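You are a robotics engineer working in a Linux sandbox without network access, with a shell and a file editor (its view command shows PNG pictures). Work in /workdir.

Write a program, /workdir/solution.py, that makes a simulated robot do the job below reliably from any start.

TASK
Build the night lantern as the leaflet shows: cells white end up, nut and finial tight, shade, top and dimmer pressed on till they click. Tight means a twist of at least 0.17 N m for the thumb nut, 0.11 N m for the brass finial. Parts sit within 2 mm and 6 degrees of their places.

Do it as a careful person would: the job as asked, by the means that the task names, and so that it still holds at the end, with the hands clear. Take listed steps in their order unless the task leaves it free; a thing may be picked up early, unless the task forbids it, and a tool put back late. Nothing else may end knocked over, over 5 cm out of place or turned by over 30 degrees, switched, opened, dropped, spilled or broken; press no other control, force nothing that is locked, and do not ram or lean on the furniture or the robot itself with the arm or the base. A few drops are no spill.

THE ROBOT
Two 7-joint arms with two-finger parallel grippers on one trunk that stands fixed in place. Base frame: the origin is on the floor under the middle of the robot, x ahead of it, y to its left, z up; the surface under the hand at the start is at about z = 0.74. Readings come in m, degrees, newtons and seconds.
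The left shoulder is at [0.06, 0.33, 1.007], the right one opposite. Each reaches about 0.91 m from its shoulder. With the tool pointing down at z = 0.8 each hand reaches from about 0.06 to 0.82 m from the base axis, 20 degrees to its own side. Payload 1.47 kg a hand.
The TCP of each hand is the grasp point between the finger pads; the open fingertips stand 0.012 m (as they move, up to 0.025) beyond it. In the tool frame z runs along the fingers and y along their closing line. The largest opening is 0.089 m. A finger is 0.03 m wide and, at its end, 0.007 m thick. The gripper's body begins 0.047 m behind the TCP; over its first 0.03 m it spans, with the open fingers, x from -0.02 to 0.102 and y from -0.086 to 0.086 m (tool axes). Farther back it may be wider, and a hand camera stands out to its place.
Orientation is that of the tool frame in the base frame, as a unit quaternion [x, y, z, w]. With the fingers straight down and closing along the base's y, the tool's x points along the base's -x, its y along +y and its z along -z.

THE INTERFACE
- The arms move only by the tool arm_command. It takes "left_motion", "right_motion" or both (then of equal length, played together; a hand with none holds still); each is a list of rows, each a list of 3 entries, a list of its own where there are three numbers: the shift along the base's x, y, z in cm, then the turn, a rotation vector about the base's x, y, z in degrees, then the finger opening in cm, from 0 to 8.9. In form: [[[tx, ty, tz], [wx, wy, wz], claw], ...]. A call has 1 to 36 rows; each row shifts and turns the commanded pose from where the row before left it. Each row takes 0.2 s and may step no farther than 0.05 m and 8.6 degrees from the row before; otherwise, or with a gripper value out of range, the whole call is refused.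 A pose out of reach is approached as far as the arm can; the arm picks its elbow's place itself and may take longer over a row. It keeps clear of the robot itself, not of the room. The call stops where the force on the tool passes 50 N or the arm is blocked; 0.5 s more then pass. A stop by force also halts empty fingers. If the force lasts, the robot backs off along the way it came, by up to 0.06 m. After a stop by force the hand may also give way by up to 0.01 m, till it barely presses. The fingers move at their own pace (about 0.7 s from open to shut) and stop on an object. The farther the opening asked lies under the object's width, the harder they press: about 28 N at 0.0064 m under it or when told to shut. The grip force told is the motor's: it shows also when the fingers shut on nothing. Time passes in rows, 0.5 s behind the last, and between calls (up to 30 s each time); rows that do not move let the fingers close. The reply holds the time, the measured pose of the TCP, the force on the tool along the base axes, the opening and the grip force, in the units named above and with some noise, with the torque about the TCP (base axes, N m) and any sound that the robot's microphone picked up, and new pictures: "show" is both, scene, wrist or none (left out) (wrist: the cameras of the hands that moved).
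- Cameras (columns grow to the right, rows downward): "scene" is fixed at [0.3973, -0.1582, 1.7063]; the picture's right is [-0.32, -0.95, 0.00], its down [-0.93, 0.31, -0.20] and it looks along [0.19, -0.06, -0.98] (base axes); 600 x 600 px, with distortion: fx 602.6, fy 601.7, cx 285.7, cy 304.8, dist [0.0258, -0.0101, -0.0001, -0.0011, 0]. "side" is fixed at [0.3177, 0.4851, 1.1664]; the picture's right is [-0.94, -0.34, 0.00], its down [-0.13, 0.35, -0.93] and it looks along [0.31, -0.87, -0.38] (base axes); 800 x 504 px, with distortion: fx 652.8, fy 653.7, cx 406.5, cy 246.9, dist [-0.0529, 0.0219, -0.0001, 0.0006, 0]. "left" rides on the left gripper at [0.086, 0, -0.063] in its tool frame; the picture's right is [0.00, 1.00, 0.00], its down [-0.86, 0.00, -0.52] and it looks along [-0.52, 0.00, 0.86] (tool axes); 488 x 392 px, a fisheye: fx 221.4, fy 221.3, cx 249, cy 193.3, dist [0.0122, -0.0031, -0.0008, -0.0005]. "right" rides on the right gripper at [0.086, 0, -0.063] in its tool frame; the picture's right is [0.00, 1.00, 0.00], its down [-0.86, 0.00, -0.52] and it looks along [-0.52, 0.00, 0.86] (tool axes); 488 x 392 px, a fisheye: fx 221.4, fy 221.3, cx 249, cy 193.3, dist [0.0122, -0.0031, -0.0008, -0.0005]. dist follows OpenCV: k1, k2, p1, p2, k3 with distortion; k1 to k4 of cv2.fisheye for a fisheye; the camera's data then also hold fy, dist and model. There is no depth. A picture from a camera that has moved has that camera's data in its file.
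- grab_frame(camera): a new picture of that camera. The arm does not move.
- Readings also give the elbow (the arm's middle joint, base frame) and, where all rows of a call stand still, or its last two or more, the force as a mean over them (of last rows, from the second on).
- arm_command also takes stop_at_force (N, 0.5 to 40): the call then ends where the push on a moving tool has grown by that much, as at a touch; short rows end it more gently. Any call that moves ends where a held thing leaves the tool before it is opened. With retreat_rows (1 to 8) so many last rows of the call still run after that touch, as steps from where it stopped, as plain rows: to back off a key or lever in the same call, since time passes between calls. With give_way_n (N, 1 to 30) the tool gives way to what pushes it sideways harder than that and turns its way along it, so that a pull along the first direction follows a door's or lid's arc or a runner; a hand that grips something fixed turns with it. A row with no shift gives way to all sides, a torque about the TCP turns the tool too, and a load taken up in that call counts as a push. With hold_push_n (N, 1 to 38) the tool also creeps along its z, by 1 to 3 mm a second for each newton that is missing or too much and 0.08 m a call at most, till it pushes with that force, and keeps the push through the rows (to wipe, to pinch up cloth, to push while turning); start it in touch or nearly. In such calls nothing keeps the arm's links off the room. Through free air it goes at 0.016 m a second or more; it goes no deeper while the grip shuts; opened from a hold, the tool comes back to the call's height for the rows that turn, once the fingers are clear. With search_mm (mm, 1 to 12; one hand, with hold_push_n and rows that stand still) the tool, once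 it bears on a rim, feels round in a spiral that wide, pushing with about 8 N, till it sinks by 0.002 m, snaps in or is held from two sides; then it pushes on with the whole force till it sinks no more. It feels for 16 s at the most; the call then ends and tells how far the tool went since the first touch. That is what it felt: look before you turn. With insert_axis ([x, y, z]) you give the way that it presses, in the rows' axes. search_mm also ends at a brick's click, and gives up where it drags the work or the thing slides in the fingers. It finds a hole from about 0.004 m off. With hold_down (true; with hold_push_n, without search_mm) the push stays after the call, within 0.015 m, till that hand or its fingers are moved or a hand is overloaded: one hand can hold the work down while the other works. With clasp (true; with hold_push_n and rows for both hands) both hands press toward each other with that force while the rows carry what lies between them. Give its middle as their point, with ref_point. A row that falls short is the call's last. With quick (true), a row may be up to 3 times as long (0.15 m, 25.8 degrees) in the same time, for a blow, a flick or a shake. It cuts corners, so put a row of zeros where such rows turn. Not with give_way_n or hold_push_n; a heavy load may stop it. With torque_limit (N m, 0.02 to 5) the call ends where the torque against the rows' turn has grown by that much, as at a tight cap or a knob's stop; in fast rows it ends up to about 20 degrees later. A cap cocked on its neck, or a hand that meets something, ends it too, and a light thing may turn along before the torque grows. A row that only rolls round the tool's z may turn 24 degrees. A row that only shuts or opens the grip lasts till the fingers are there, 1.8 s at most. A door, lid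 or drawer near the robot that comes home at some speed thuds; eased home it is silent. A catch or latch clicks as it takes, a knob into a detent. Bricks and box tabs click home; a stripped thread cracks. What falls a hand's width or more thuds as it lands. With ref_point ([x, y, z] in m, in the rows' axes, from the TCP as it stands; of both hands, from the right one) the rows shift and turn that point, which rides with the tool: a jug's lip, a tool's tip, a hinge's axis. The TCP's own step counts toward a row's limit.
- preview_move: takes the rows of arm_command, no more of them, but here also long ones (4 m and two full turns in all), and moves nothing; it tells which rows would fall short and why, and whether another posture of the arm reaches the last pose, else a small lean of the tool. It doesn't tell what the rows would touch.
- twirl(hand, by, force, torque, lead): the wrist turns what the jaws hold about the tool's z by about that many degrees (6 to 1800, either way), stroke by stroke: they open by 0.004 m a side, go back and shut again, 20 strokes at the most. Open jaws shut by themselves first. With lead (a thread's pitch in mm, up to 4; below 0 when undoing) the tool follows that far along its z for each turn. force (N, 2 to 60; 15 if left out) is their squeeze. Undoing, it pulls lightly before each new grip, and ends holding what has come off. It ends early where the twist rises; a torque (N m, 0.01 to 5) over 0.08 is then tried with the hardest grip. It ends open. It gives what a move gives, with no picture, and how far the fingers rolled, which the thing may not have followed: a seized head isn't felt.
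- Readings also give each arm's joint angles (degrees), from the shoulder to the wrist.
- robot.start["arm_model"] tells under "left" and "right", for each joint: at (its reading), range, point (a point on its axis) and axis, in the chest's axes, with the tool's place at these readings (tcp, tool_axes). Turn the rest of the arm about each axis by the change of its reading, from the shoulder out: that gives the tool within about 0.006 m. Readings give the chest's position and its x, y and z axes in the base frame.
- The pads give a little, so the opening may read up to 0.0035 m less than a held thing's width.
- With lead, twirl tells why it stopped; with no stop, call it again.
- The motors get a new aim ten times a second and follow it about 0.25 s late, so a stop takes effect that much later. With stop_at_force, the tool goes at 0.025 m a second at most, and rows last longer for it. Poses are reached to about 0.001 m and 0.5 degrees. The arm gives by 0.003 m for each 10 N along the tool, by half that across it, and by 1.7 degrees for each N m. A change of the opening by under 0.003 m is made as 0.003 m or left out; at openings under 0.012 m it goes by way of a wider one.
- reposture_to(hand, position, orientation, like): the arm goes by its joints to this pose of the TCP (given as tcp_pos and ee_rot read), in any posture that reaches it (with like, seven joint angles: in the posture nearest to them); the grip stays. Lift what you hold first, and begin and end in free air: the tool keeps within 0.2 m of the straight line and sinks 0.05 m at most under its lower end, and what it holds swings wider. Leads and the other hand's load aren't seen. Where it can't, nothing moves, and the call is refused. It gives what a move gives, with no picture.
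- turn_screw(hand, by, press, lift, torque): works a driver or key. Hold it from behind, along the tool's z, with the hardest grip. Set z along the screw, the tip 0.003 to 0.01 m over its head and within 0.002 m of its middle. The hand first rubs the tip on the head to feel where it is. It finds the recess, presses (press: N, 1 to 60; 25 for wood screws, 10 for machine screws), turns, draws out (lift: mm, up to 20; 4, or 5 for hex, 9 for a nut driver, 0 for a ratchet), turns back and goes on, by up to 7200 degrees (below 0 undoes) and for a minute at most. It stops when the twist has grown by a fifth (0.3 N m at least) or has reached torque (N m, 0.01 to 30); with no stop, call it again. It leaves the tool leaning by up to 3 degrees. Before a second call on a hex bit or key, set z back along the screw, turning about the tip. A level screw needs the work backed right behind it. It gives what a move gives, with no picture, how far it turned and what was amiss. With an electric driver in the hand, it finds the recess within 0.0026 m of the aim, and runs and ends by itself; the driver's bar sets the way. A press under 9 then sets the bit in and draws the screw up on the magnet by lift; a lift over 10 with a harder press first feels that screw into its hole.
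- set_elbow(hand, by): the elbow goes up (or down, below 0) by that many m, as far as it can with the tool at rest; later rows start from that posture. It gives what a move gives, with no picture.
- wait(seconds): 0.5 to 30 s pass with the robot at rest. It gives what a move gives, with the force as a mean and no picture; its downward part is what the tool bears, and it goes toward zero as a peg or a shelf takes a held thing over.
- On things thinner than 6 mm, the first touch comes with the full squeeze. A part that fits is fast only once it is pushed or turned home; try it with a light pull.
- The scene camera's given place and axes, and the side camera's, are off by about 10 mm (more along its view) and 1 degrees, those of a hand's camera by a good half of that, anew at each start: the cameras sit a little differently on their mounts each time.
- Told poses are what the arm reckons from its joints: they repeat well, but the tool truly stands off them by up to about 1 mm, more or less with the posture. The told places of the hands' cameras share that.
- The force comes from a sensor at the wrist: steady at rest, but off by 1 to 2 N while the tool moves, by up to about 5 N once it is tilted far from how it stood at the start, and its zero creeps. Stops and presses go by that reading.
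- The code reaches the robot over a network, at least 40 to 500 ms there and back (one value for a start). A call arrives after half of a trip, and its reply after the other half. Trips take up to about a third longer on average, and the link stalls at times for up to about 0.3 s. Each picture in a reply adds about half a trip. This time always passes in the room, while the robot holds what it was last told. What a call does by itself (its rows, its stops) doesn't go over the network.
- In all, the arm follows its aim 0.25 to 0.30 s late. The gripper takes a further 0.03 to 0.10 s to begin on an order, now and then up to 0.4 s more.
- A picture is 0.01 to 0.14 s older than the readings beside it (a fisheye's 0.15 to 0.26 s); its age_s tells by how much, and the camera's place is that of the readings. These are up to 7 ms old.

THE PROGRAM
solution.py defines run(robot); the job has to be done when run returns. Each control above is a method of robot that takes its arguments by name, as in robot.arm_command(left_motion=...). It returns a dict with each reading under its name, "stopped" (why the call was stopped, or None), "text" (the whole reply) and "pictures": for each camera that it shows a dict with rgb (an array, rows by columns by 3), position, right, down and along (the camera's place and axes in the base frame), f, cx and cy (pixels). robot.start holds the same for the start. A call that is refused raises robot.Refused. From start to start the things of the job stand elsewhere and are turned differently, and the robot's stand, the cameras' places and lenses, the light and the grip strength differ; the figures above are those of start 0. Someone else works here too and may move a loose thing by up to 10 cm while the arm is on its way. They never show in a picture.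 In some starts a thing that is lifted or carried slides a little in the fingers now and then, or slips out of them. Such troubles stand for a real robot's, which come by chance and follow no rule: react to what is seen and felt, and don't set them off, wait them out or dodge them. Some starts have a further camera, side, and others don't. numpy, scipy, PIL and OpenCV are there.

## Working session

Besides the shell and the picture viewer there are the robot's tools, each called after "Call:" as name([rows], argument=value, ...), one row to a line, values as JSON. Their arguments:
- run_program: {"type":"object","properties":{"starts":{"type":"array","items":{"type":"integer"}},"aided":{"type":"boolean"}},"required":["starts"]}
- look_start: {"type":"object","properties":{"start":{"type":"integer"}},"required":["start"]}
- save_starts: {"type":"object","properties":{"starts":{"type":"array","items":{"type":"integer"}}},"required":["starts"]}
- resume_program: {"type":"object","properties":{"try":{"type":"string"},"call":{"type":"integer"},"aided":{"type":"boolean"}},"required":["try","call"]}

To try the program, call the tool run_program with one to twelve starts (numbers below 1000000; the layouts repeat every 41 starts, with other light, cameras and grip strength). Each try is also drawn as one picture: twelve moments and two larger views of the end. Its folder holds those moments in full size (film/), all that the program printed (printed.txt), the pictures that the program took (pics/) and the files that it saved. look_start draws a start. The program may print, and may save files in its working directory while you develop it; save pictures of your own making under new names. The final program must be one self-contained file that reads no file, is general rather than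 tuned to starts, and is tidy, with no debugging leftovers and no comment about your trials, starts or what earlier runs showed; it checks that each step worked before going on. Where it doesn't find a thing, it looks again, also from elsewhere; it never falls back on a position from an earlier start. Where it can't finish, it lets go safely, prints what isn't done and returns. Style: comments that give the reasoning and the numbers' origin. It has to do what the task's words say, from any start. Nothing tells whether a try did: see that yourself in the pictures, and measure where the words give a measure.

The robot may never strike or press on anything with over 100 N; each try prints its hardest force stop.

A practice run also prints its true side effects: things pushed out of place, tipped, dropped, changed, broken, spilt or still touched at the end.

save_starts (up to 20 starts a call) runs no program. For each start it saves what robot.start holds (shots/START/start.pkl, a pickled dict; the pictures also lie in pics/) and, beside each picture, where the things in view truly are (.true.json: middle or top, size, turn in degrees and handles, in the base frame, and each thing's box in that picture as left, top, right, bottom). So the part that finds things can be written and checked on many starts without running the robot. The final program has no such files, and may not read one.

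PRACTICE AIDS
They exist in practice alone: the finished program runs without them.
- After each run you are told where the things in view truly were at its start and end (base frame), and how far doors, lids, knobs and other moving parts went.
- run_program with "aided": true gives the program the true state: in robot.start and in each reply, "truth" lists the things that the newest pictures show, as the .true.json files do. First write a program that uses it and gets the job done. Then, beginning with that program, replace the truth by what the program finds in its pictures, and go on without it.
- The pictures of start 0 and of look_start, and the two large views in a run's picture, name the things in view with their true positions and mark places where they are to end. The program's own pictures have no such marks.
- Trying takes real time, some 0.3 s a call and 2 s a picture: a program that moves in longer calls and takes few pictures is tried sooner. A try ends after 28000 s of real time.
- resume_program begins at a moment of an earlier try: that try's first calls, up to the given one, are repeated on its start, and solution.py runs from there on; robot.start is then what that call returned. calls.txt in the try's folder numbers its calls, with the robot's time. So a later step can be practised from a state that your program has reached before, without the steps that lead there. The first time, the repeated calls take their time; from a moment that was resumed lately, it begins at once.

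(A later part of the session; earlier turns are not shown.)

```bash
cd /workdir; cat > dev/nt.sh <<'E'
# compact notes: nt.sh run from to
awk -v a=${2:-0} -v b=${3:-99999} '$1>=a && $1<=b' /workdir/runs/$1/notes.txt | sed -e 's/  */ /g; s/\[ /[/g; s/ \]/]/g; s/the torque grew by the amount asked.*/TORQUE/' | cut -d' ' -f1,3- | paste -sd'|' | sed 's/|\([0-9]* MOUNT\)/\n\1/g'
E
sh dev/nt.sh 017_start11 | sed 's/[0-9]* stroke [^|]*None|[0-9]* grip [a-z]* -*[0-9]* 0 //g'
```

```text
26 survey 12 12 [-0.2 1.35 1.14 -4.51 -0.41 9.72]
26 MOUNT cell|29 sight cell [0.15 -0.08] 0.43|32 grip cell -150 0 14.4|35 sight foot [-0.01 0.01] 0.38|38 in hand 0.51 [0.31, 0.31]|40 peck 0 0 [-0. -0.15 -5.1] [-0.2 -0.2 0.]|41 lowered 0.4 [-0.1 -0.1 0.7]|44 inspect cell -0.43 0.29 0.58
44 MOUNT cell|48 sight cell [0.5 0.02] 0.48|51 grip cell 15 0 14.4|55 sight foot [-0.02 0.08] 0.42|58 in hand -0.52 [0.23, 0.23]|60 peck 0 0 [-0.22 -0.09 -4.81] [-0.2 -0.6 -0.4]|61 lowered -0.11 [-0.3 -0.2 0.8]|64 inspect cell -0.5 0.35 0.59
64 MOUNT cell|69 sight cell [0.12 0.5] 0.4|72 grip cell 135 0 14.4|75 sight foot [-0.06 -0.34] 0.33|78 in hand -0.46 [0.25, 0.25]|80 peck 0 0 [0.09 -0.12 -5.39] [-0.4 -0.1 0.1]|81 lowered 0.11 [-0.4 -0.4 0.3]|84 inspect cell 0.19 0.26 0.79
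84 MOUNT barrel|87 sight barrel [0.27 -0.36] 0.4|90 grip barrel -105 0 53.2|93 sight foot [-0.11 -0.03] 0.35|96 in hand 0.54 [0.31, 0.31]|98 peck 0 0 [-0.29 0.33 -5.4] [-0.3 -0.6 0.1]|99 lowered 0.1 [-0.1 0. 0.5]|102 inspect barrel -0.78 0.33 0.79
102 MOUNT dimmer|105 sight dimmer [0.29 0.] 0.28|109 grip dimmer -60 0 16.7|114 sight foot [-0.12 0.12] 0.34|117 in hand 0.5 [0.13, 0.12]|120 peck 0 0 [0.6 0.08 0.19] [0.2 -0.4 3.5]|124 peck 0.8 0 [-1.2 -0.26 1.69] [-1.7 -0.5 4.4]|128 peck -0.8 0 [1. 0.08 -1.91] [1.1 0. 0.4]|132 peck 0 0.8 [-0.13 0.83 1.] [1. -1.6 3.6]|136 peck 0 -0.8 [0.51 -0.65 0.71] [2.5 0.5 3.1]|140 peck 1.3 0.7 [-1.73 0.26 1.62] [-1.9 -0.8 4.2]|144 peck -1.3 -0.7 [1.01 -0.25 -4.29] [-0.2 -0.3 0.1]|145 press 12 1.32 [-4.4 -0.3 11.3] False|146 press 18 0.02 [-7.4 -0.6 16.9] True|149 inspect dimmer 1.71 0.27 0.38
149 MOUNT collar|153 sight collar [0.01 -0.5] 0.42|156 grip collar 135 0 58.9|161 sight foot [0.37 0.05] 0.44|161 guide [-0.32 0.15] [-0.32 0.15] 0.32|164 in hand 5.27 [0.1, 0.36]|164 PRINT collar: it has slid in the fingers|165 pull False 85.62 [-0.2 -0.5 -0.6]|169 bare 1313 0|170 in hand 0.01 [0.35, 0.35]|179 sight foot [0.09 0.24] 0.44|179 guide [-0.03 -0.12] [-0.35 0.03] 0.32|183 on lantern collar [5.42 -0.87 -5.85] 9.25 0.22 0.0
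183 MOUNT collar|186 sight collar [-0.22 0.05] 0.36|189 grip collar -75 0 60.0|192 sight foot [-0.3 -0.49] 0.35|192 guide [0.04 -0.36] [-0.3 -0.32] 0.37|195 in hand 0.18 [0.38, 0.38]|197 peck 0 0 [0.37 0.5 -5.1] [-0.3 -0.5 -0.1]|198 lowered 0.3 [-0.3 -0.3 -0.3]|201 inspect collar 0.83 0.27 0.3
201 MOUNT plate|205 sight plate [-0.61 -0.55] 0.37|208 grip plate -135 0 53.2|211 sight foot [0.09 0.08] 0.36|213 in hand -0.81 [0.29, 0.3]|215 peck 0 0 [0.11 -0.38 -5.2] [0.1 -0.3 -0.3]|216 lowered 0.0 [-0.3 -0.3 0.8]|219 inspect plate 0.89 0.36 0.31
219 MOUNT nut|223 sight nut [-0.21 0.19] 0.24|226 grip nut -135 0 24.3|229 sight foot [-0.22 0.13] 0.41|231 in hand -0.4 [0.24, 0.24]|234 peck 0 0 [0.29 -0.55 -3.9] [-2.1 -1. 3.4]|235 pull False 83.1 [0.6 -0.4 -1.9]|239 peck 0.8 0 [-0.9 0.08 -0.4] [-2.1 -1.2 3.3]|240 pull False 87.9 [-0.3 -0.6 -0.1]|244 peck -0.8 0 [0.6 0.18 0.8] [-1.6 -0.6 3.7]|245 pull False 88.5 [-0.2 -0.2 0.]|249 peck 0 0.8 [-0.2 1.08 0.6] [-1.5 -0.6 3.5]|250 pull False 88.3 [-0.4 -0.4 -0.4]|254 peck 0 -0.8 [-0.3 -0.72 0.2] [-2.1 -0.4 3.3]|255 pull False 87.7 [-0.7 -0.4 0.1]|259 peck 1.3 0.7 [-1.76 -0.44 -3.3] [-4.5 -2.4 3.6]|260 pull False 83.7 [-2.2 -1.9 1.1]|264 peck -1.3 -0.7 [2.18 0.74 0.6] [-1.7 -0.4 3.6]|265 pull False 88.6 [-0.3 -0.2 -0.6]|269 peck 1.3 -0.7 [0.2 -1.92 0.7] [-1.1 -0.4 3.5]|270 pull False 88.3 [-0.2 -0.2 -0.4]|274 peck -1.3 0.7 [-0.4 1.88 0.6] [-1.6 -0.5 3.3]|275 pull False 88.3 [-0.4 -0.3 -0.3]|275 PRINT nut: it does not go in|276 pull False 91.7 [-0.1 0. -0.3]|279 bare 421 0|280 in hand 0.27 [0.24, 0.24]|287 sight foot [-4.04 0.66] 0.39|291 on lantern nut [2.04 -0.03 6.83] 2.68 0.07 0.06
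291 MOUNT nut|294 sight nut [-0.16 0.6] 0.24|297 grip nut -45 0 23.2|300 sight foot [0.32 0.01] 0.43|302 in hand 0.18 [0.29, 0.29]|305 peck 0 0 [-0.61 -0.34 -4.2] [-4.1 -2. 3.7]|306 pull False 82.8 [-1.8 -2.1 -1.5]|310 peck 0.8 0 [1.15 0.04 -0.2] [-1.5 -0.2 3.7]|311 pull False 88.5 [0. -0.3 -0.1]|315 peck -0.8 0 [-0.15 -0.16 -0.1] [-1.4 -0.3 3.7]|316 pull False 87.5 [-0.3 -0.2 -0.4]|320 peck 0 0.8 [-0.55 -0.26 -0.1] [-1.3 -0.4 4.]|321 pull False 88.3 [0. -0.4 -0.1]|325 peck 0 -0.8 [0.15 0.94 0.] [-1.3 -0.2 3.8]|326 pull False 87.4 [0.1 -0.3 -0.4]|330 peck 1.3 0.7 [0.75 -1.96 0.1] [-1.2 -0.4 3.5]|331 pull False 87.7 [0.2 -0.1 -0.4]|335 peck -1.3 -0.7 [-0.35 1.94 0.1] [-1.5 -0.2 3.8]|336 pull False 88.1 [0.1 -0.1 -0.2]|340 peck 1.3 -0.7 [1.45 -0.96 0.2] [-1.3 -0.1 3.4]|341 pull False 87.7 [-0.2 -0.2 -0.5]|345 peck -1.3 0.7 [-1.95 0.74 -0.7] [-1.7 -0.3 3.3]|346 pull False 86.7 [-0.2 -0.1 -0.4]|346 PRINT nut: it does not go in|347 pull False 89.5 [-0.2 -0.4 -0.7]|351 bare 421 0|352 in hand 0.18 [0.31, 0.32]|359 sight foot [-2.73 0.59] 0.38|363 on lantern nut [3.96 1.15 -0.44] 5.36 0.11 0.06
363 MOUNT nut|366 sight nut [0.57 0.3] 0.33|369 grip nut 60 0 24.7|373 sight foot [0.24 0.38] 0.5|375 in hand -0.16 [0.31, 0.31]|378 peck 0 0 [0. -0.37 -3.9] [-2.9 -1. 4.7]|379 pull True 83.2 [-0.2 -0.4 0.1]|24.3|24.3|24.3|24.3|23.9|23.2|23.2|422 stroke 41.02 2156.53 76.93 [-0.01, -0.02, -0.02] stopped in row 3 (right hand): the torqu|427 grip nut 154 0 23.2|428 tighten 59.5 75.9 [0.05, 0.0, -0.09] stopped in row 21 (right hand): the torq|431 inspect nut -0.25 0.27 0.98
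431 MOUNT filter|435 sight filter [0.45 0.68] 0.48|438 grip filter 90 0 37.6|441 sight foot [0.33 0.48] 0.49|441 guide [0.59 0.27] [0.59 0.27] 0.38|444 in hand 0.21 [0.31, 0.31]|446 peck 0 0 [-0.21 0.05 -4.6] [0.2 -0.3 0.8]|447 lowered 0.4 [-0.1 -0.3 0.4]|450 inspect filter -0.56 0.34 0.92
450 MOUNT shade|454 sight shade [0.23 -0.07] 0.55|457 grip shade 90 0 49.0|460 sight foot [0.08 0.11] 0.5|460 guide [0.13 -0.09] [0.71 0.22] 0.42|463 in hand -0.19 [0.39, 0.39]|465 peck 0 0 [-0.37 -0.1 -4.1] [-0.5 -0.5 1.8]|466 press 12 0.7 [-4.5 -0.7 11.7] False|467 press 18 0.4 [-7.2 -0.9 17.2] False|468 press 24 -2.0 [-9.8 -1.4 22.4] True|471 inspect shade 0.2 0.4 0.55
471 MOUNT top|475 sight top [-0.01 0.48] 0.51|478 grip top 180 0 49.0|480 PRINT top: the top slipped out of the fingers|483 sight foot [-0.33 -0.28] 0.44|483 guide [-0.09 0.14] [0.63 0.34] 0.47|487 on lantern top [1. -0.02 4.03] 3.07 0.23 0.23|504 survey 2 2 [-0.2 1.35 1.14 -4.51 -0.41 9.72]
504 MOUNT top|509 sight top [0.01 0.12] 0.51|512 grip top 165 0 50.2|515 sight foot [-0.76 -0.15] 0.47|515 guide [0.15 -0.06] [0.75 0.33] 0.46|517 in hand -0.06 [0.24, 0.24]|519 peck 0 0 [0.21 -0.33 -4.7] [-0.3 -0.3 0.8]|520 press 12 -0.1 [-5.8 -1.9 12.1] True|523 inspect top 0.83 0.37 0.82
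523 MOUNT finial|527 sight finial [-0.08 0.06] 0.47|530 grip finial -150 15 24.7|533 bare 437 0|534 in hand 0.06 [0.22, 0.22]|542 sight finial [-0.27 0.14] 0.51|545 grip finial -150 0 24.7|548 sight foot [-1.74 0.17] 0.41|548 guide [0.29 -0.24] [1.04 0.09] 0.38|550 in hand -0.28 [0.25, 0.25]|553 peck 0 0 [1.05 -0.21 -1.8] [3.2 -1. 2.6]|554 pull True 147.2 [2.2 -0.9 -0.4]|559 grip finial 165 0 24.7|24.7|24.7|24.7|24.7|24.3|24.7|596 stroke 256.72 2148.13 141.05 [0.08, -0.04, -0.06] stopped in row 13 (right hand): the torq|601 grip finial 134 0 24.3|602 tighten 17.44 140.7 [0.08, 0.0, -0.06] stopped in row 7 (right hand): the torqu|605 inspect finial 1.51 0.2 0.8|605 PRINT to do []
```

```bash
cd /workdir; sh dev/nt.sh 017_start6 0 170 | cut -c1-1500; sh dev/nt.sh 017_start17 0 110; grep -E "peck|pull" runs/017_start2/notes.txt | sed 's/  */ /g' | cut -d' ' -f1,3- | paste -sd'|' | cut -c1-2500
```

```text
25 survey 12 12 [4.37 3.97 0.72 -7.73 11.97 3.87]|30 sight foot [0.29 0.21] 0.35|34 grip foot 60 15 45.2|37 bare 2801 13|38 in hand -0.07 [0.31, 0.31]
51 MOUNT cell|54 sight cell [-0.36 -0.12] 0.44|57 grip cell -150 0 14.4|60 sight foot [-0.08 0.01] 0.34|63 in hand 0.01 [0.23, 0.23]|66 peck 0 0 [0.44 -0.29 1.01] [-1. 0.4 3.6]|70 peck 0.8 0 [0.34 0.81 0.71] [-1.1 0.6 3.8]|74 peck -0.8 0 [-0.26 -0.59 0.91] [-0.9 0.3 3.4]|78 peck 0 0.8 [0.48 -0.23 0.81] [-1.3 0.4 3.6]|82 peck 0 -0.8 [-0.46 0.11 0.91] [-1. 0.6 3.6]|86 peck 1.3 0.7 [0.04 1.31 1.01] [-1.1 0.4 3.7]|90 peck -1.3 -0.7 [-0.06 -1.19 1.01] [-1.1 0.5 3.5]|94 peck 1.3 -0.7 [-0.66 0.61 0.71] [-0.8 0.7 3.3]|98 peck -1.3 0.7 [1.14 -0.59 0.91] [-0.7 0.5 3.6]|98 PRINT cell: it does not go in|99 pull False 36.51 [0.3 0. -0.8]|104 bare 261 0|105 in hand 0.22 [0.31, 0.31]|114 sight foot [0.36 0.64] 0.34|119 on lantern cell [-0.31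 -2.32 13.03] 1.3 0.06 0.3
119 MOUNT cell|122 sight cell [-0.57 0.2] 0.46|125 grip cell -135 0 14.4|128 sight foot [-0.41 -0.7] 0.36|131 in hand -0.33 [0.22, 0.22]|134 peck 0 0 [0.61 -0.06 1.06] [-0.9 0.7 3.5]|138 peck 0.8 0 [-0.69 0.44 1.16] [-0.8 0.4 3.8]|142 peck -0.8 0 [0.31 -0.46 1.16] [-0.5 0.3 3.5]|146 peck 0 0.8 [0.71 0.64 0.86] [-1. 0.2 3.5]|150 peck 0 -0.8 [-0.79 -0.86 1.06] [-0.7 0.2 3.5]|154 peck 1.3 0.7 [0.71 1.64 0.86] [-0.7 0.3 3.4]|158 peck -1.3 -0.7 [-0.43 -0.96 1.15] [-0.8 0.4 3.7]|162 peck 1.3 -0.7 [-1.09 0.44 1.16] [-0.7 0.4 3.5]|166 peck -1.3 0.7 [1.41 -1.16 0.96] [-1.3 0.6 4.8]|166 PRINT cell: it does not go in|167 pull True 35.96 [0.5 -0.2 0.1]
25 survey 12 12 [0.54 -0.64 -5.15 5.22 10.95 -2.09]
25 MOUNT cell|28 sight cell [-0.33 0.03] 0.44|31 grip cell -150 0 14.5|34 sight foot [0.37 0.21] 0.42|37 in hand 0.26 [0.24, 0.24]|39 peck 0 0 [-0.01 -0.19 -4.48] [-0.4 0.4 -0.3]|40 lowered 0.22 [-0.5 0.1 0.]|43 inspect cell -0.02 0.26 0.86
43 MOUNT cell|46 sight cell [-0.34 0.5] 0.36|49 PRINT cell: the fingers met something at the c ell|51 sight foot [-0.39 0.06] 0.43|56 on lantern cell [1. -0.3 -3.34] 2.19 0.08 0.42|72 survey 11 11 [0.54 -0.64 -5.15 5.22 10.95 -2.09]
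72 MOUNT cell|75 sight cell [-0.13 0.13] 0.35|78 PRINT cell: the fingers met something at the c ell|80 sight foot [0.23 0.41] 0.43|85 on lantern cell [0.42 0.74 -1.73] 0.8 0.07 0.39|101 survey 10 11 [0.54 -0.64 -5.15 5.22 10.95 -2.09]
101 MOUNT cell|105 sight cell [0.07 0.02] 0.39|108 PRINT cell: the fingers met something at the c ell|110 sight foot [0.3 0.69] 0.43
39 peck 0 0 [ 0.15 -0.28 -4.58] [-0.3 -0.1 0.1]|59 peck 0 0 [ 0.75 -0.52 -4.29] [ 1.1 -0.3 0.6]|78 peck 0 0 [ 0.14 -0.34 -5.41] [-0.2 -0.1 0.3]|111 peck 0 0 [ 0.32 0.59 -4.77] [-0.5 0.1 0.3]|133 peck 0 0 [ 0.77 -0.3 -0.47] [ 0. -0.9 3. ]|137 peck 0.8 0 [-0.93 -0.1 0.63] [ 1.2 -0.8 3.6]|141 peck -0.8 0 [ 0.72 -0.07 -0.36] [-1.3 -0.5 3.4]|145 peck 0 0.8 [-0.07 1.49 1.24] [-2. 0.2 4. ]|149 peck 0 -0.8 [ 0.15 -0.81 -3.89] [1.2 0.2 0.3]|188 peck 0 0 [ 0.38 0.24 -5.2 ] [-0.4 0.1 -0.4]|206 peck 0 0 [-0.08 -0.65 -5.1 ] [-0.4 0.3 -0.2]|225 peck 0 0 [ 0.46 -0.96 -4.3 ] [-2.8 -1.9 3.3]|226 pull False 82.7 [-0.6 -2.5 -1.1]|230 peck 0.8 0 [ 0.23 1.44 -0.4 ] [-1.6 0.2 3.4]|231 pull False 87.4 [-0.4 0.1 -0.3]|235 peck -0.8 0 [-0.67 -0.66 -0.3 ] [-1.7 0.1 3.5]|236 pull False 87.5 [-0.5 0.1 -0.2]|240 peck 0 0.8 [ 0.33 -0.56 -0.4 ] [-1.7 0.2 3.4]|241 pull False 87.7 [-0.6 0.2 -0.4]|245 peck 0 -0.8 [-0.37 0.54 -0.5 ] [-1.5 0. 3.5]|246 pull False 87.4 [-0.4 0. -0.3]|250 peck 1.3 0.7 [ 1.83 -0.76 -0.2 ] [-1.7 0.2 3.5]|251 pull False 87.6 [-0.5 0.1 -0.4]|255 peck -1.3 -0.7 [-1.54 1.51 -1.1 ] [-1.7 0.6 3.1]|256 pull False 86.7 [-0.4 0.1 -0.2]|260 peck 1.3 -0.7 [ 1.53 0.74 -0.4 ] [-1.6 0.3 3.4]|261 pull False 87.3 [-0.4 0.2 -0.4]|265 peck -1.3 0.7 [-1.27 -1.06 -0.3 ] [-1.7 0.2 3.4]|266 pull False 87.4 [-0.4 0.1 -0.3]|267 pull False 90.7 [-0.4 0.2 -0.3]|298 peck 0 0 [ 0.87 -0.15 -3.31] [1.2 0. 4.5]|299 pull True 83.69 [0.6 0. 0.8]|361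 peck 0 0 [-0.16 -0.26 -5.3 ] [0.2 0.1 0.4]|395 peck 0 0 [-0.28 0.04 -4. ] [-0.4 0. 1.2]|416 peck 0 0 [ 0.39 -0.42 -4.5 ] [-0.3 0.2 0.1]|436 peck 0 0 [ 0.16 0.25 -0.78] [-0.6 0.1 2.9]|437 pull False 148.22 [ 0.2 0. -1.4]|441 peck 0.8 0 [ 0.2 -0.03 -0.48] [-3.8 0.4 2.7]|442 pull True 148.52 [-1.6 0.1 -0.1]
```

```bash
cd /workdir; ls; ls src dev runs | head -100; wc -l src/*
```

```text
dev
pics
runs
shots
solution.py
src
start0
view
dev:
armfit.py
base0.py
build.py
common.py
devtail.py
drift.py
fake.py
geo.json
geo.py
geofit.pkl
geofit.py
kin.py
lib.py
logger.py
mounts.pkl
nt.sh
rings.py
sheet.py
short.sh
showlog.py
side.py
t_ik.py
tagsheet.py
x1.py
x2.py
x3.py
x4.py
x5.py
xhead.py
zoom.py

runs:
003_start0
004_start10
004_start19
004_start26
005_start16
006_start16
007_start19
008_start19
009_start19
010_start11
010_start16
010_start18
011_start18
012_start18
013_start18
014_start17
014_start2
014_start6
014_start8
015_start13
015_start14
015_start20
015_start24
015_start25
015_start27
015_start28
016_start11
016_start16
017_start11
017_start17
017_start2
017_start6

src:
a_head.py
c2_parts.py
c_shape.py
d_view.py
e_fit.py
f_find.py
g_room.py
h_arm.py
i_motion.py
j_survey.py
k_handle.py
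l_build.py
   45 src/a_head.py
   54 src/c2_parts.py
  144 src/c_shape.py
  155 src/d_view.py
  160 src/e_fit.py
   77 src/f_find.py
   86 src/g_room.py
  133 src/h_arm.py
  242 src/i_motion.py
  159 src/j_survey.py
  124 src/k_handle.py
  280 src/l_build.py
 1659 total
```

```bash
cd /workdir; cat src/l_build.py
```

```text
# Where to try when a part lands on a rim, in the tool's x and y (mm). The parts have 0.55 to
# 1 mm of play; the fingers centre them along y, so x comes first.
PECKS = [(0, 0), (0.8, 0), (-0.8, 0), (0, 0.8), (0, -0.8), (1.3, 0.7), (-1.3, -0.7), (1.3, -0.7), (-1.3, 0.7)]
TIGHT = {"nut": 0.17, "finial": 0.11}  # N m, as the task gives them
PITCH, TURNS = 1 * MM, 6  # of both threads


class Builder:
    """Puts the lantern together with the right hand."""

    def __init__(self, robot):
        self.room = Room()
        self.arm, self.left = Arm(robot, "right", self.room), Arm(robot, "left", self.room)
        self.arm.other, self.left.other = self.left, self.arm
        self.scout = Scout(self.arm, [arm.view_in(robot.start) for arm in (self.arm, self.left)])
        self.handler = Handler(self.arm, self.scout)
        self.done = 0  # steps of the leaflet

    @property
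    def to_do(self):
        return [name for name, _ in STEPS[self.done:]]

    def build(self):
        self.left.travel(np.array([0.33, 0.42, 1.08]), tool_axes(270))  # out of the right arm's way
        troubles, look_round = 0, True
        while self.to_do and troubles < 8:
            name, at = STEPS[self.done]
            try:
                self.clear_hand()
                if not (troubles and self.scout.lantern and self.resume(name, at)):
                    if look_round:
                        self.scout.survey(self.to_do, spread=(1.0, 1.0, 0.6, 1.25)[troubles % 4])
                        note("survey", len(self.scout.loose), len(self.to_do), self.arm.mount / MM)
                        look_round = False
                    self.place_foot()
                    self.mount(name, at)
                self.done, troubles = self.done + 1, 0
            except Trouble as trouble:
                print(f"{name}: {trouble}")
                troubles, look_round = troubles + 1, look_round or isinstance(trouble, Astray)
        self.clear_hand()

    def clear_hand(self):
        """Get the hand empty and up to the height for travel, whatever it was doing."""
        arm = self.arm
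        if arm.load is not None and arm.load.name != "foot" and gap(arm.carried(), self.scout.foot) < 0 and self.holds():
            self.handler.let_go()  # pulling harder would lift the lantern
        if arm.load is None and arm.asked == 0:
            arm.grip(arm.opening + RELEASE)
        arm.rise()
        if arm.load is not None:
            self.handler.set_down(arm.position)

    def place_foot(self):
        """The foot stays where it stands unless the hand cannot work all round it there."""
        scout = self.scout
        if len(scout.lantern) == 1 and not scout.easy(scout.foot.position):
            scout.lantern = [self.handler.bring_closer(scout.foot)]
            scout.measure_foot()

    def stances(self, name, at):
        """The (side, offset) pairs with which the fingers keep clear of what is on the lantern."""
        foot = self.scout.foot
        if name == "collar":  # the fingers end beside the dimmer, not on it
            pin = bearing(foot.rotation @ PIN)
            return [(side, 0.0) for side in self.arm.sides() if abs(wrap(side - pin, 180)) < 45]
        if not at.any():
            return [(side, 0.0) for side in self.arm.sides()]
        # Cells and dimmer are held near the fingers' inner edge, away from the other cells and the barrel.
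        outward = bearing(foot.rotation @ at)
        offset, leeway = (7 * MM, (0, 8, -8)) if name == "cell" else (5 * MM, (0, 15, -15, 30, -30))
        return [(outward + flip + degrees, offset if flip else -offset) for flip in (0, 180) for degrees in leeway]

    def plan_stance(self, part, at, offset=None):
        """How the hand stands to hold the part at its place: side, offset, the place above and the joints there."""
        stances = [s for s in self.stances(part.name, at) if offset in (None, s[1])]
        poses = [Handler.grasp(part, side, offset=shift) for side, shift in stances]
        i, top, joints = self.arm.way_down(poses, FITS[part.name].width + FINGER_ROOM, self.scout.lantern + [part])
        return *stances[i], top, joints

    def seated(self, name, at):
        """The part where it belongs. What guides it may itself stand a little off the foot's axis."""
        fit, scout = FITS[name], self.scout
        guide = next(t for t in scout.lantern if t.name == fit.onto)
        return Thing(name, np.r_[guide.placed(at * MM)[:2], TABLE_Z + fit.seat])

    def sight_lantern(self, name, at, side):
        scout, fit = self.scout, FITS[name]
        view = scout.sight(scout.foot, side, scout.foot.placed(at * MM + UP * fit.entry))
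        guide = next(t for t in scout.lantern if t.name == fit.onto)
        if guide is not scout.foot:
            seen = guide.copy()
            contrast = refine(seen, [view], ON_TABLE, [t for t in scout.occluders if t is not guide])
            note("guide", (seen.position - guide.position)[:2] / MM, (seen.position - scout.foot.position)[:2] / MM, contrast)
            if contrast > SEEN:
                guide.position = seen.position
        return view

    def mount(self, name, at):
        """Fetch a part and put it on."""
        arm = self.arm
        note("MOUNT", name)
        _, offset, _, _ = self.plan_stance(self.seated(name, at), at)
        self.fetch(name, offset)
        side, _, _, _ = self.plan_stance(self.seated(name, at), at, offset)
        self.sight_lantern(name, at, side)
        seat = self.seated(name, at)
        side, _, top, joints = self.plan_stance(seat, at, offset)
        arm.travel(top, tool_axes(side), joints)
        self.enter(seat)
        self.finish(seat)

    def resume(self, name, at):
        """After a trouble the part may be on the lantern already; then finish it from there."""
        arm, scout, fit = self.arm, self.scout, FITS[name]
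        self.room.things = [t for t in self.room.things if t in scout.lantern or gap(t, scout.foot) > -0.01]
        side, _, _, _ = self.plan_stance(self.seated(name, at), at)
        try:
            views = [self.sight_lantern(name, at, side)]
        except Astray:
            return False
        seat = self.seated(name, at)
        top = seat.position + UP * (fit.entry - fit.seat + seat.shape.height)
        views += [scout.view_from(top + heading(s) * 0.08 + UP * 0.12, [s]) for s in (side, side + 110)]
        part = seat.copy()
        snap(part, views, np.arange(-2 * MM, fit.entry - fit.seat + 4 * MM, MM)[:, None] * np.eye(6)[2], scout.lantern)
        snap(part, views, slides(4 * MM), scout.lantern)
        contrast, share = refine(part, views, np.eye(6)[:5], scout.lantern), coat_share(part, views, scout.lantern)
        note("on lantern", name, (part.position - seat.position) / MM, part.tilt, contrast, share)
        if contrast < SEEN or share < 0.4:
            return False
        if fit.finish in ("lower", "let fall") and np.linalg.norm(part.position - seat.position) < 1.5 * MM:
            scout.lantern.append(seat)
            self.room.things.append(seat)
            return True
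        self.room.things.append(part)
        side, offset, top, joints = self.plan_stance(part, at)
        arm.grip(fit.width + FINGER_ROOM)
        arm.travel(top, tool_axes(side), joints)
        self.handler.take(part, Handler.grasp(part, side, offset=offset)[0])
        if not self.is_in(fit):
            raise Trouble("it lies on the rim")
        self.finish(seat)
        return True

    def finish(self, seat):
        """Take a part that has entered home, and let go of it."""
        arm, finish = self.arm, FITS[seat.name].finish
        {"lower": self.lower, "let fall": self.lower, "press": self.press, "screw": self.screw}[finish](seat)
        part = self.handler.let_go()
        part.position, part.rotation = seat.position, seat.rotation
        arm.rise()
        self.inspect(part)
        self.scout.lantern.append(part)

    def fetch(self, name, offset):
        parts = [t for t in self.scout.loose if t.name == name]
        if not parts:
            raise Astray(f"no {name} is to be seen")
        part = min(parts, key=lambda t: np.linalg.norm(t.position - self.arm.model.shoulder))
        try:
            self.handler.plan_grasp(part, (0,), offset)
        except NoWay:
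            part = self.handler.bring_closer(part)
        self.handler.pick(part, offset=offset)

    @property
    def height(self):
        """The load's underside above the table."""
        return self.arm.carried().position[2] - TABLE_Z

    def bring(self, point, **options):
        """Move the load's underside to a point."""
        return self.arm.move(point - self.arm.aim_axes @ self.arm.load.position, **options)

    def enter(self, seat):
        """Get the load past the rim that it has to clear. Sliding on the rim would drag the foot, so it pecks."""
        arm, fit = self.arm, FITS[seat.name]
        self.handler.check_slide()
        if not fit.lowest < arm.load.position[2] - tip_reach(fit.width) < fit.highest:
            raise Trouble("it has slid in the fingers")
        entry = seat.position + UP * (fit.entry - fit.seat)
        if self.bring(entry + UP * 0.004, stop_at_force=3)["stopped"]:
            raise Trouble("it met something on the way down")
        for x, y in PECKS:
            place = entry + arm.aim_axes @ [x * MM, y * MM, 0]
            if x or y:
                arm.go(arm.aim + UP * (fit.entry + 0.003 - self.height))
                self.bring(place + UP * 0.003)
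            if self.bring(place - UP * 0.005, step=1 * MM, stop_at_force=2.5)["stopped"]:
                arm.rows(still=3, hold_push_n=3)  # a chamfer may still draw it in
            note("peck", x, y, (arm.carried().position - entry) / MM, arm.force)
            if self.is_in(fit):
                return
        raise Trouble("it does not go in")

    def is_in(self, fit):
        return self.holds() if fit.finish == "screw" else self.height < fit.entry - 0.002

    def holds(self):
        """Whether the load resists a light pull."""
        arm = self.arm
        held = arm.rows(UP * 0.003, step=0.7 * MM, stop_at_force=3)["stopped"]
        note("pull", bool(held), self.height / MM, arm.force)
        return bool(held)

    def lower(self, seat):
        arm, fit = self.arm, FITS[seat.name]
        # Over the collar's seat the palm would meet the post, so the collar falls the last 5 mm.
        end = fit.seat + 0.005 if fit.finish == "let fall" else fit.seat
        arm.rows(UP * (end - self.height - (0.003 if fit.finish == "lower" else 0)), step=3 * MM, stop_at_force=4)
        note("lowered", self.height / MM - end / MM, arm.force)
        if abs(self.height - end) > 0.002:
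            raise Trouble("it stopped short of its seat")

    def press(self, seat):
        arm = self.arm
        for force in (12, 18, 24, 30):
            reply = arm.rows(still=6, hold_push_n=force)
            note("press", force, self.height / MM - FITS[seat.name].seat / MM, arm.force, "snap" in reply["text"])
            if "snap" in reply["text"]:
                return
        arm.rows(still=3, hold_push_n=1)
        if not self.holds():
            raise Trouble("it did not click")

    def screw(self, seat):
        """Run it down in long strokes, then tighten it slowly while pressing the foot onto the table."""
        arm, turned = self.arm, 0.0
        if arm.roll_room(1, arm.load_width, self.scout.lantern) < 45:
            self.regrip(seat, arm.carried().position[2] - seat.position[2])
        while True:
            reply, degrees = self.stroke(315, hold_push_n=4, torque_limit=0.1)
            turned += degrees
            note("stroke", degrees, turned, self.height / MM, reply["right_moment"], reply["stopped"])
            if reply["stopped"]:
                break
            if turned > 1.5 * TURNS * 360:
                raise Trouble("it turns without getting tight")
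            self.regrip(seat, PITCH * max(0, TURNS - turned / 360))
        for push in (14, 18, 22):
            self.regrip(seat, 0)
            reply, degrees = self.stroke(108, step=3, hold_push_n=push, torque_limit=1.5 * TIGHT[seat.name])
            note("tighten", degrees, self.height / MM, reply["right_moment"], reply["stopped"])
            if "torque" in (reply["stopped"] or ""):
                return
        raise Trouble("it does not get tight")

    def stroke(self, most, **options):
        arm = self.arm
        room = arm.roll_room(1, arm.load_width, self.scout.lantern)
        if not room:
            raise NoWay("the wrist has no room to turn")
        return arm.roll(min(most, room), **options)

    def regrip(self, seat, height):
        """Let go, turn the hand back and take hold again; steps of 45 degrees land on the nut's flats."""
        arm, part = self.arm, self.handler.let_go()
        part.position, part.rotation = seat.position + UP * height, seat.rotation
        arm.go(*Handler.grasp(part, arm.side))
        back = arm.roll_room(-1, arm.asked, self.scout.lantern + [part]) // 45 * 45
        if back:
            arm.roll(-back)
            arm.go(*Handler.grasp(part, arm.side))
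        self.handler.close_on(part)

    def inspect(self, part):
        seen, view = part.copy(), self.arm.look()
        others = [t for t in self.room.things if t is not part]
        snap(seen, [view], np.arange(-4, 20)[:, None] * MM * np.eye(6)[2], others)
        contrast = refine(seen, [view], np.eye(6)[[2]], others)
        note("inspect", part.name, (seen.position - part.position)[2] / MM, contrast, coat_share(seen, [view], others))


def job(robot):
    builder = Builder(robot)
    builder.build()
    print("to do", builder.to_do)
```

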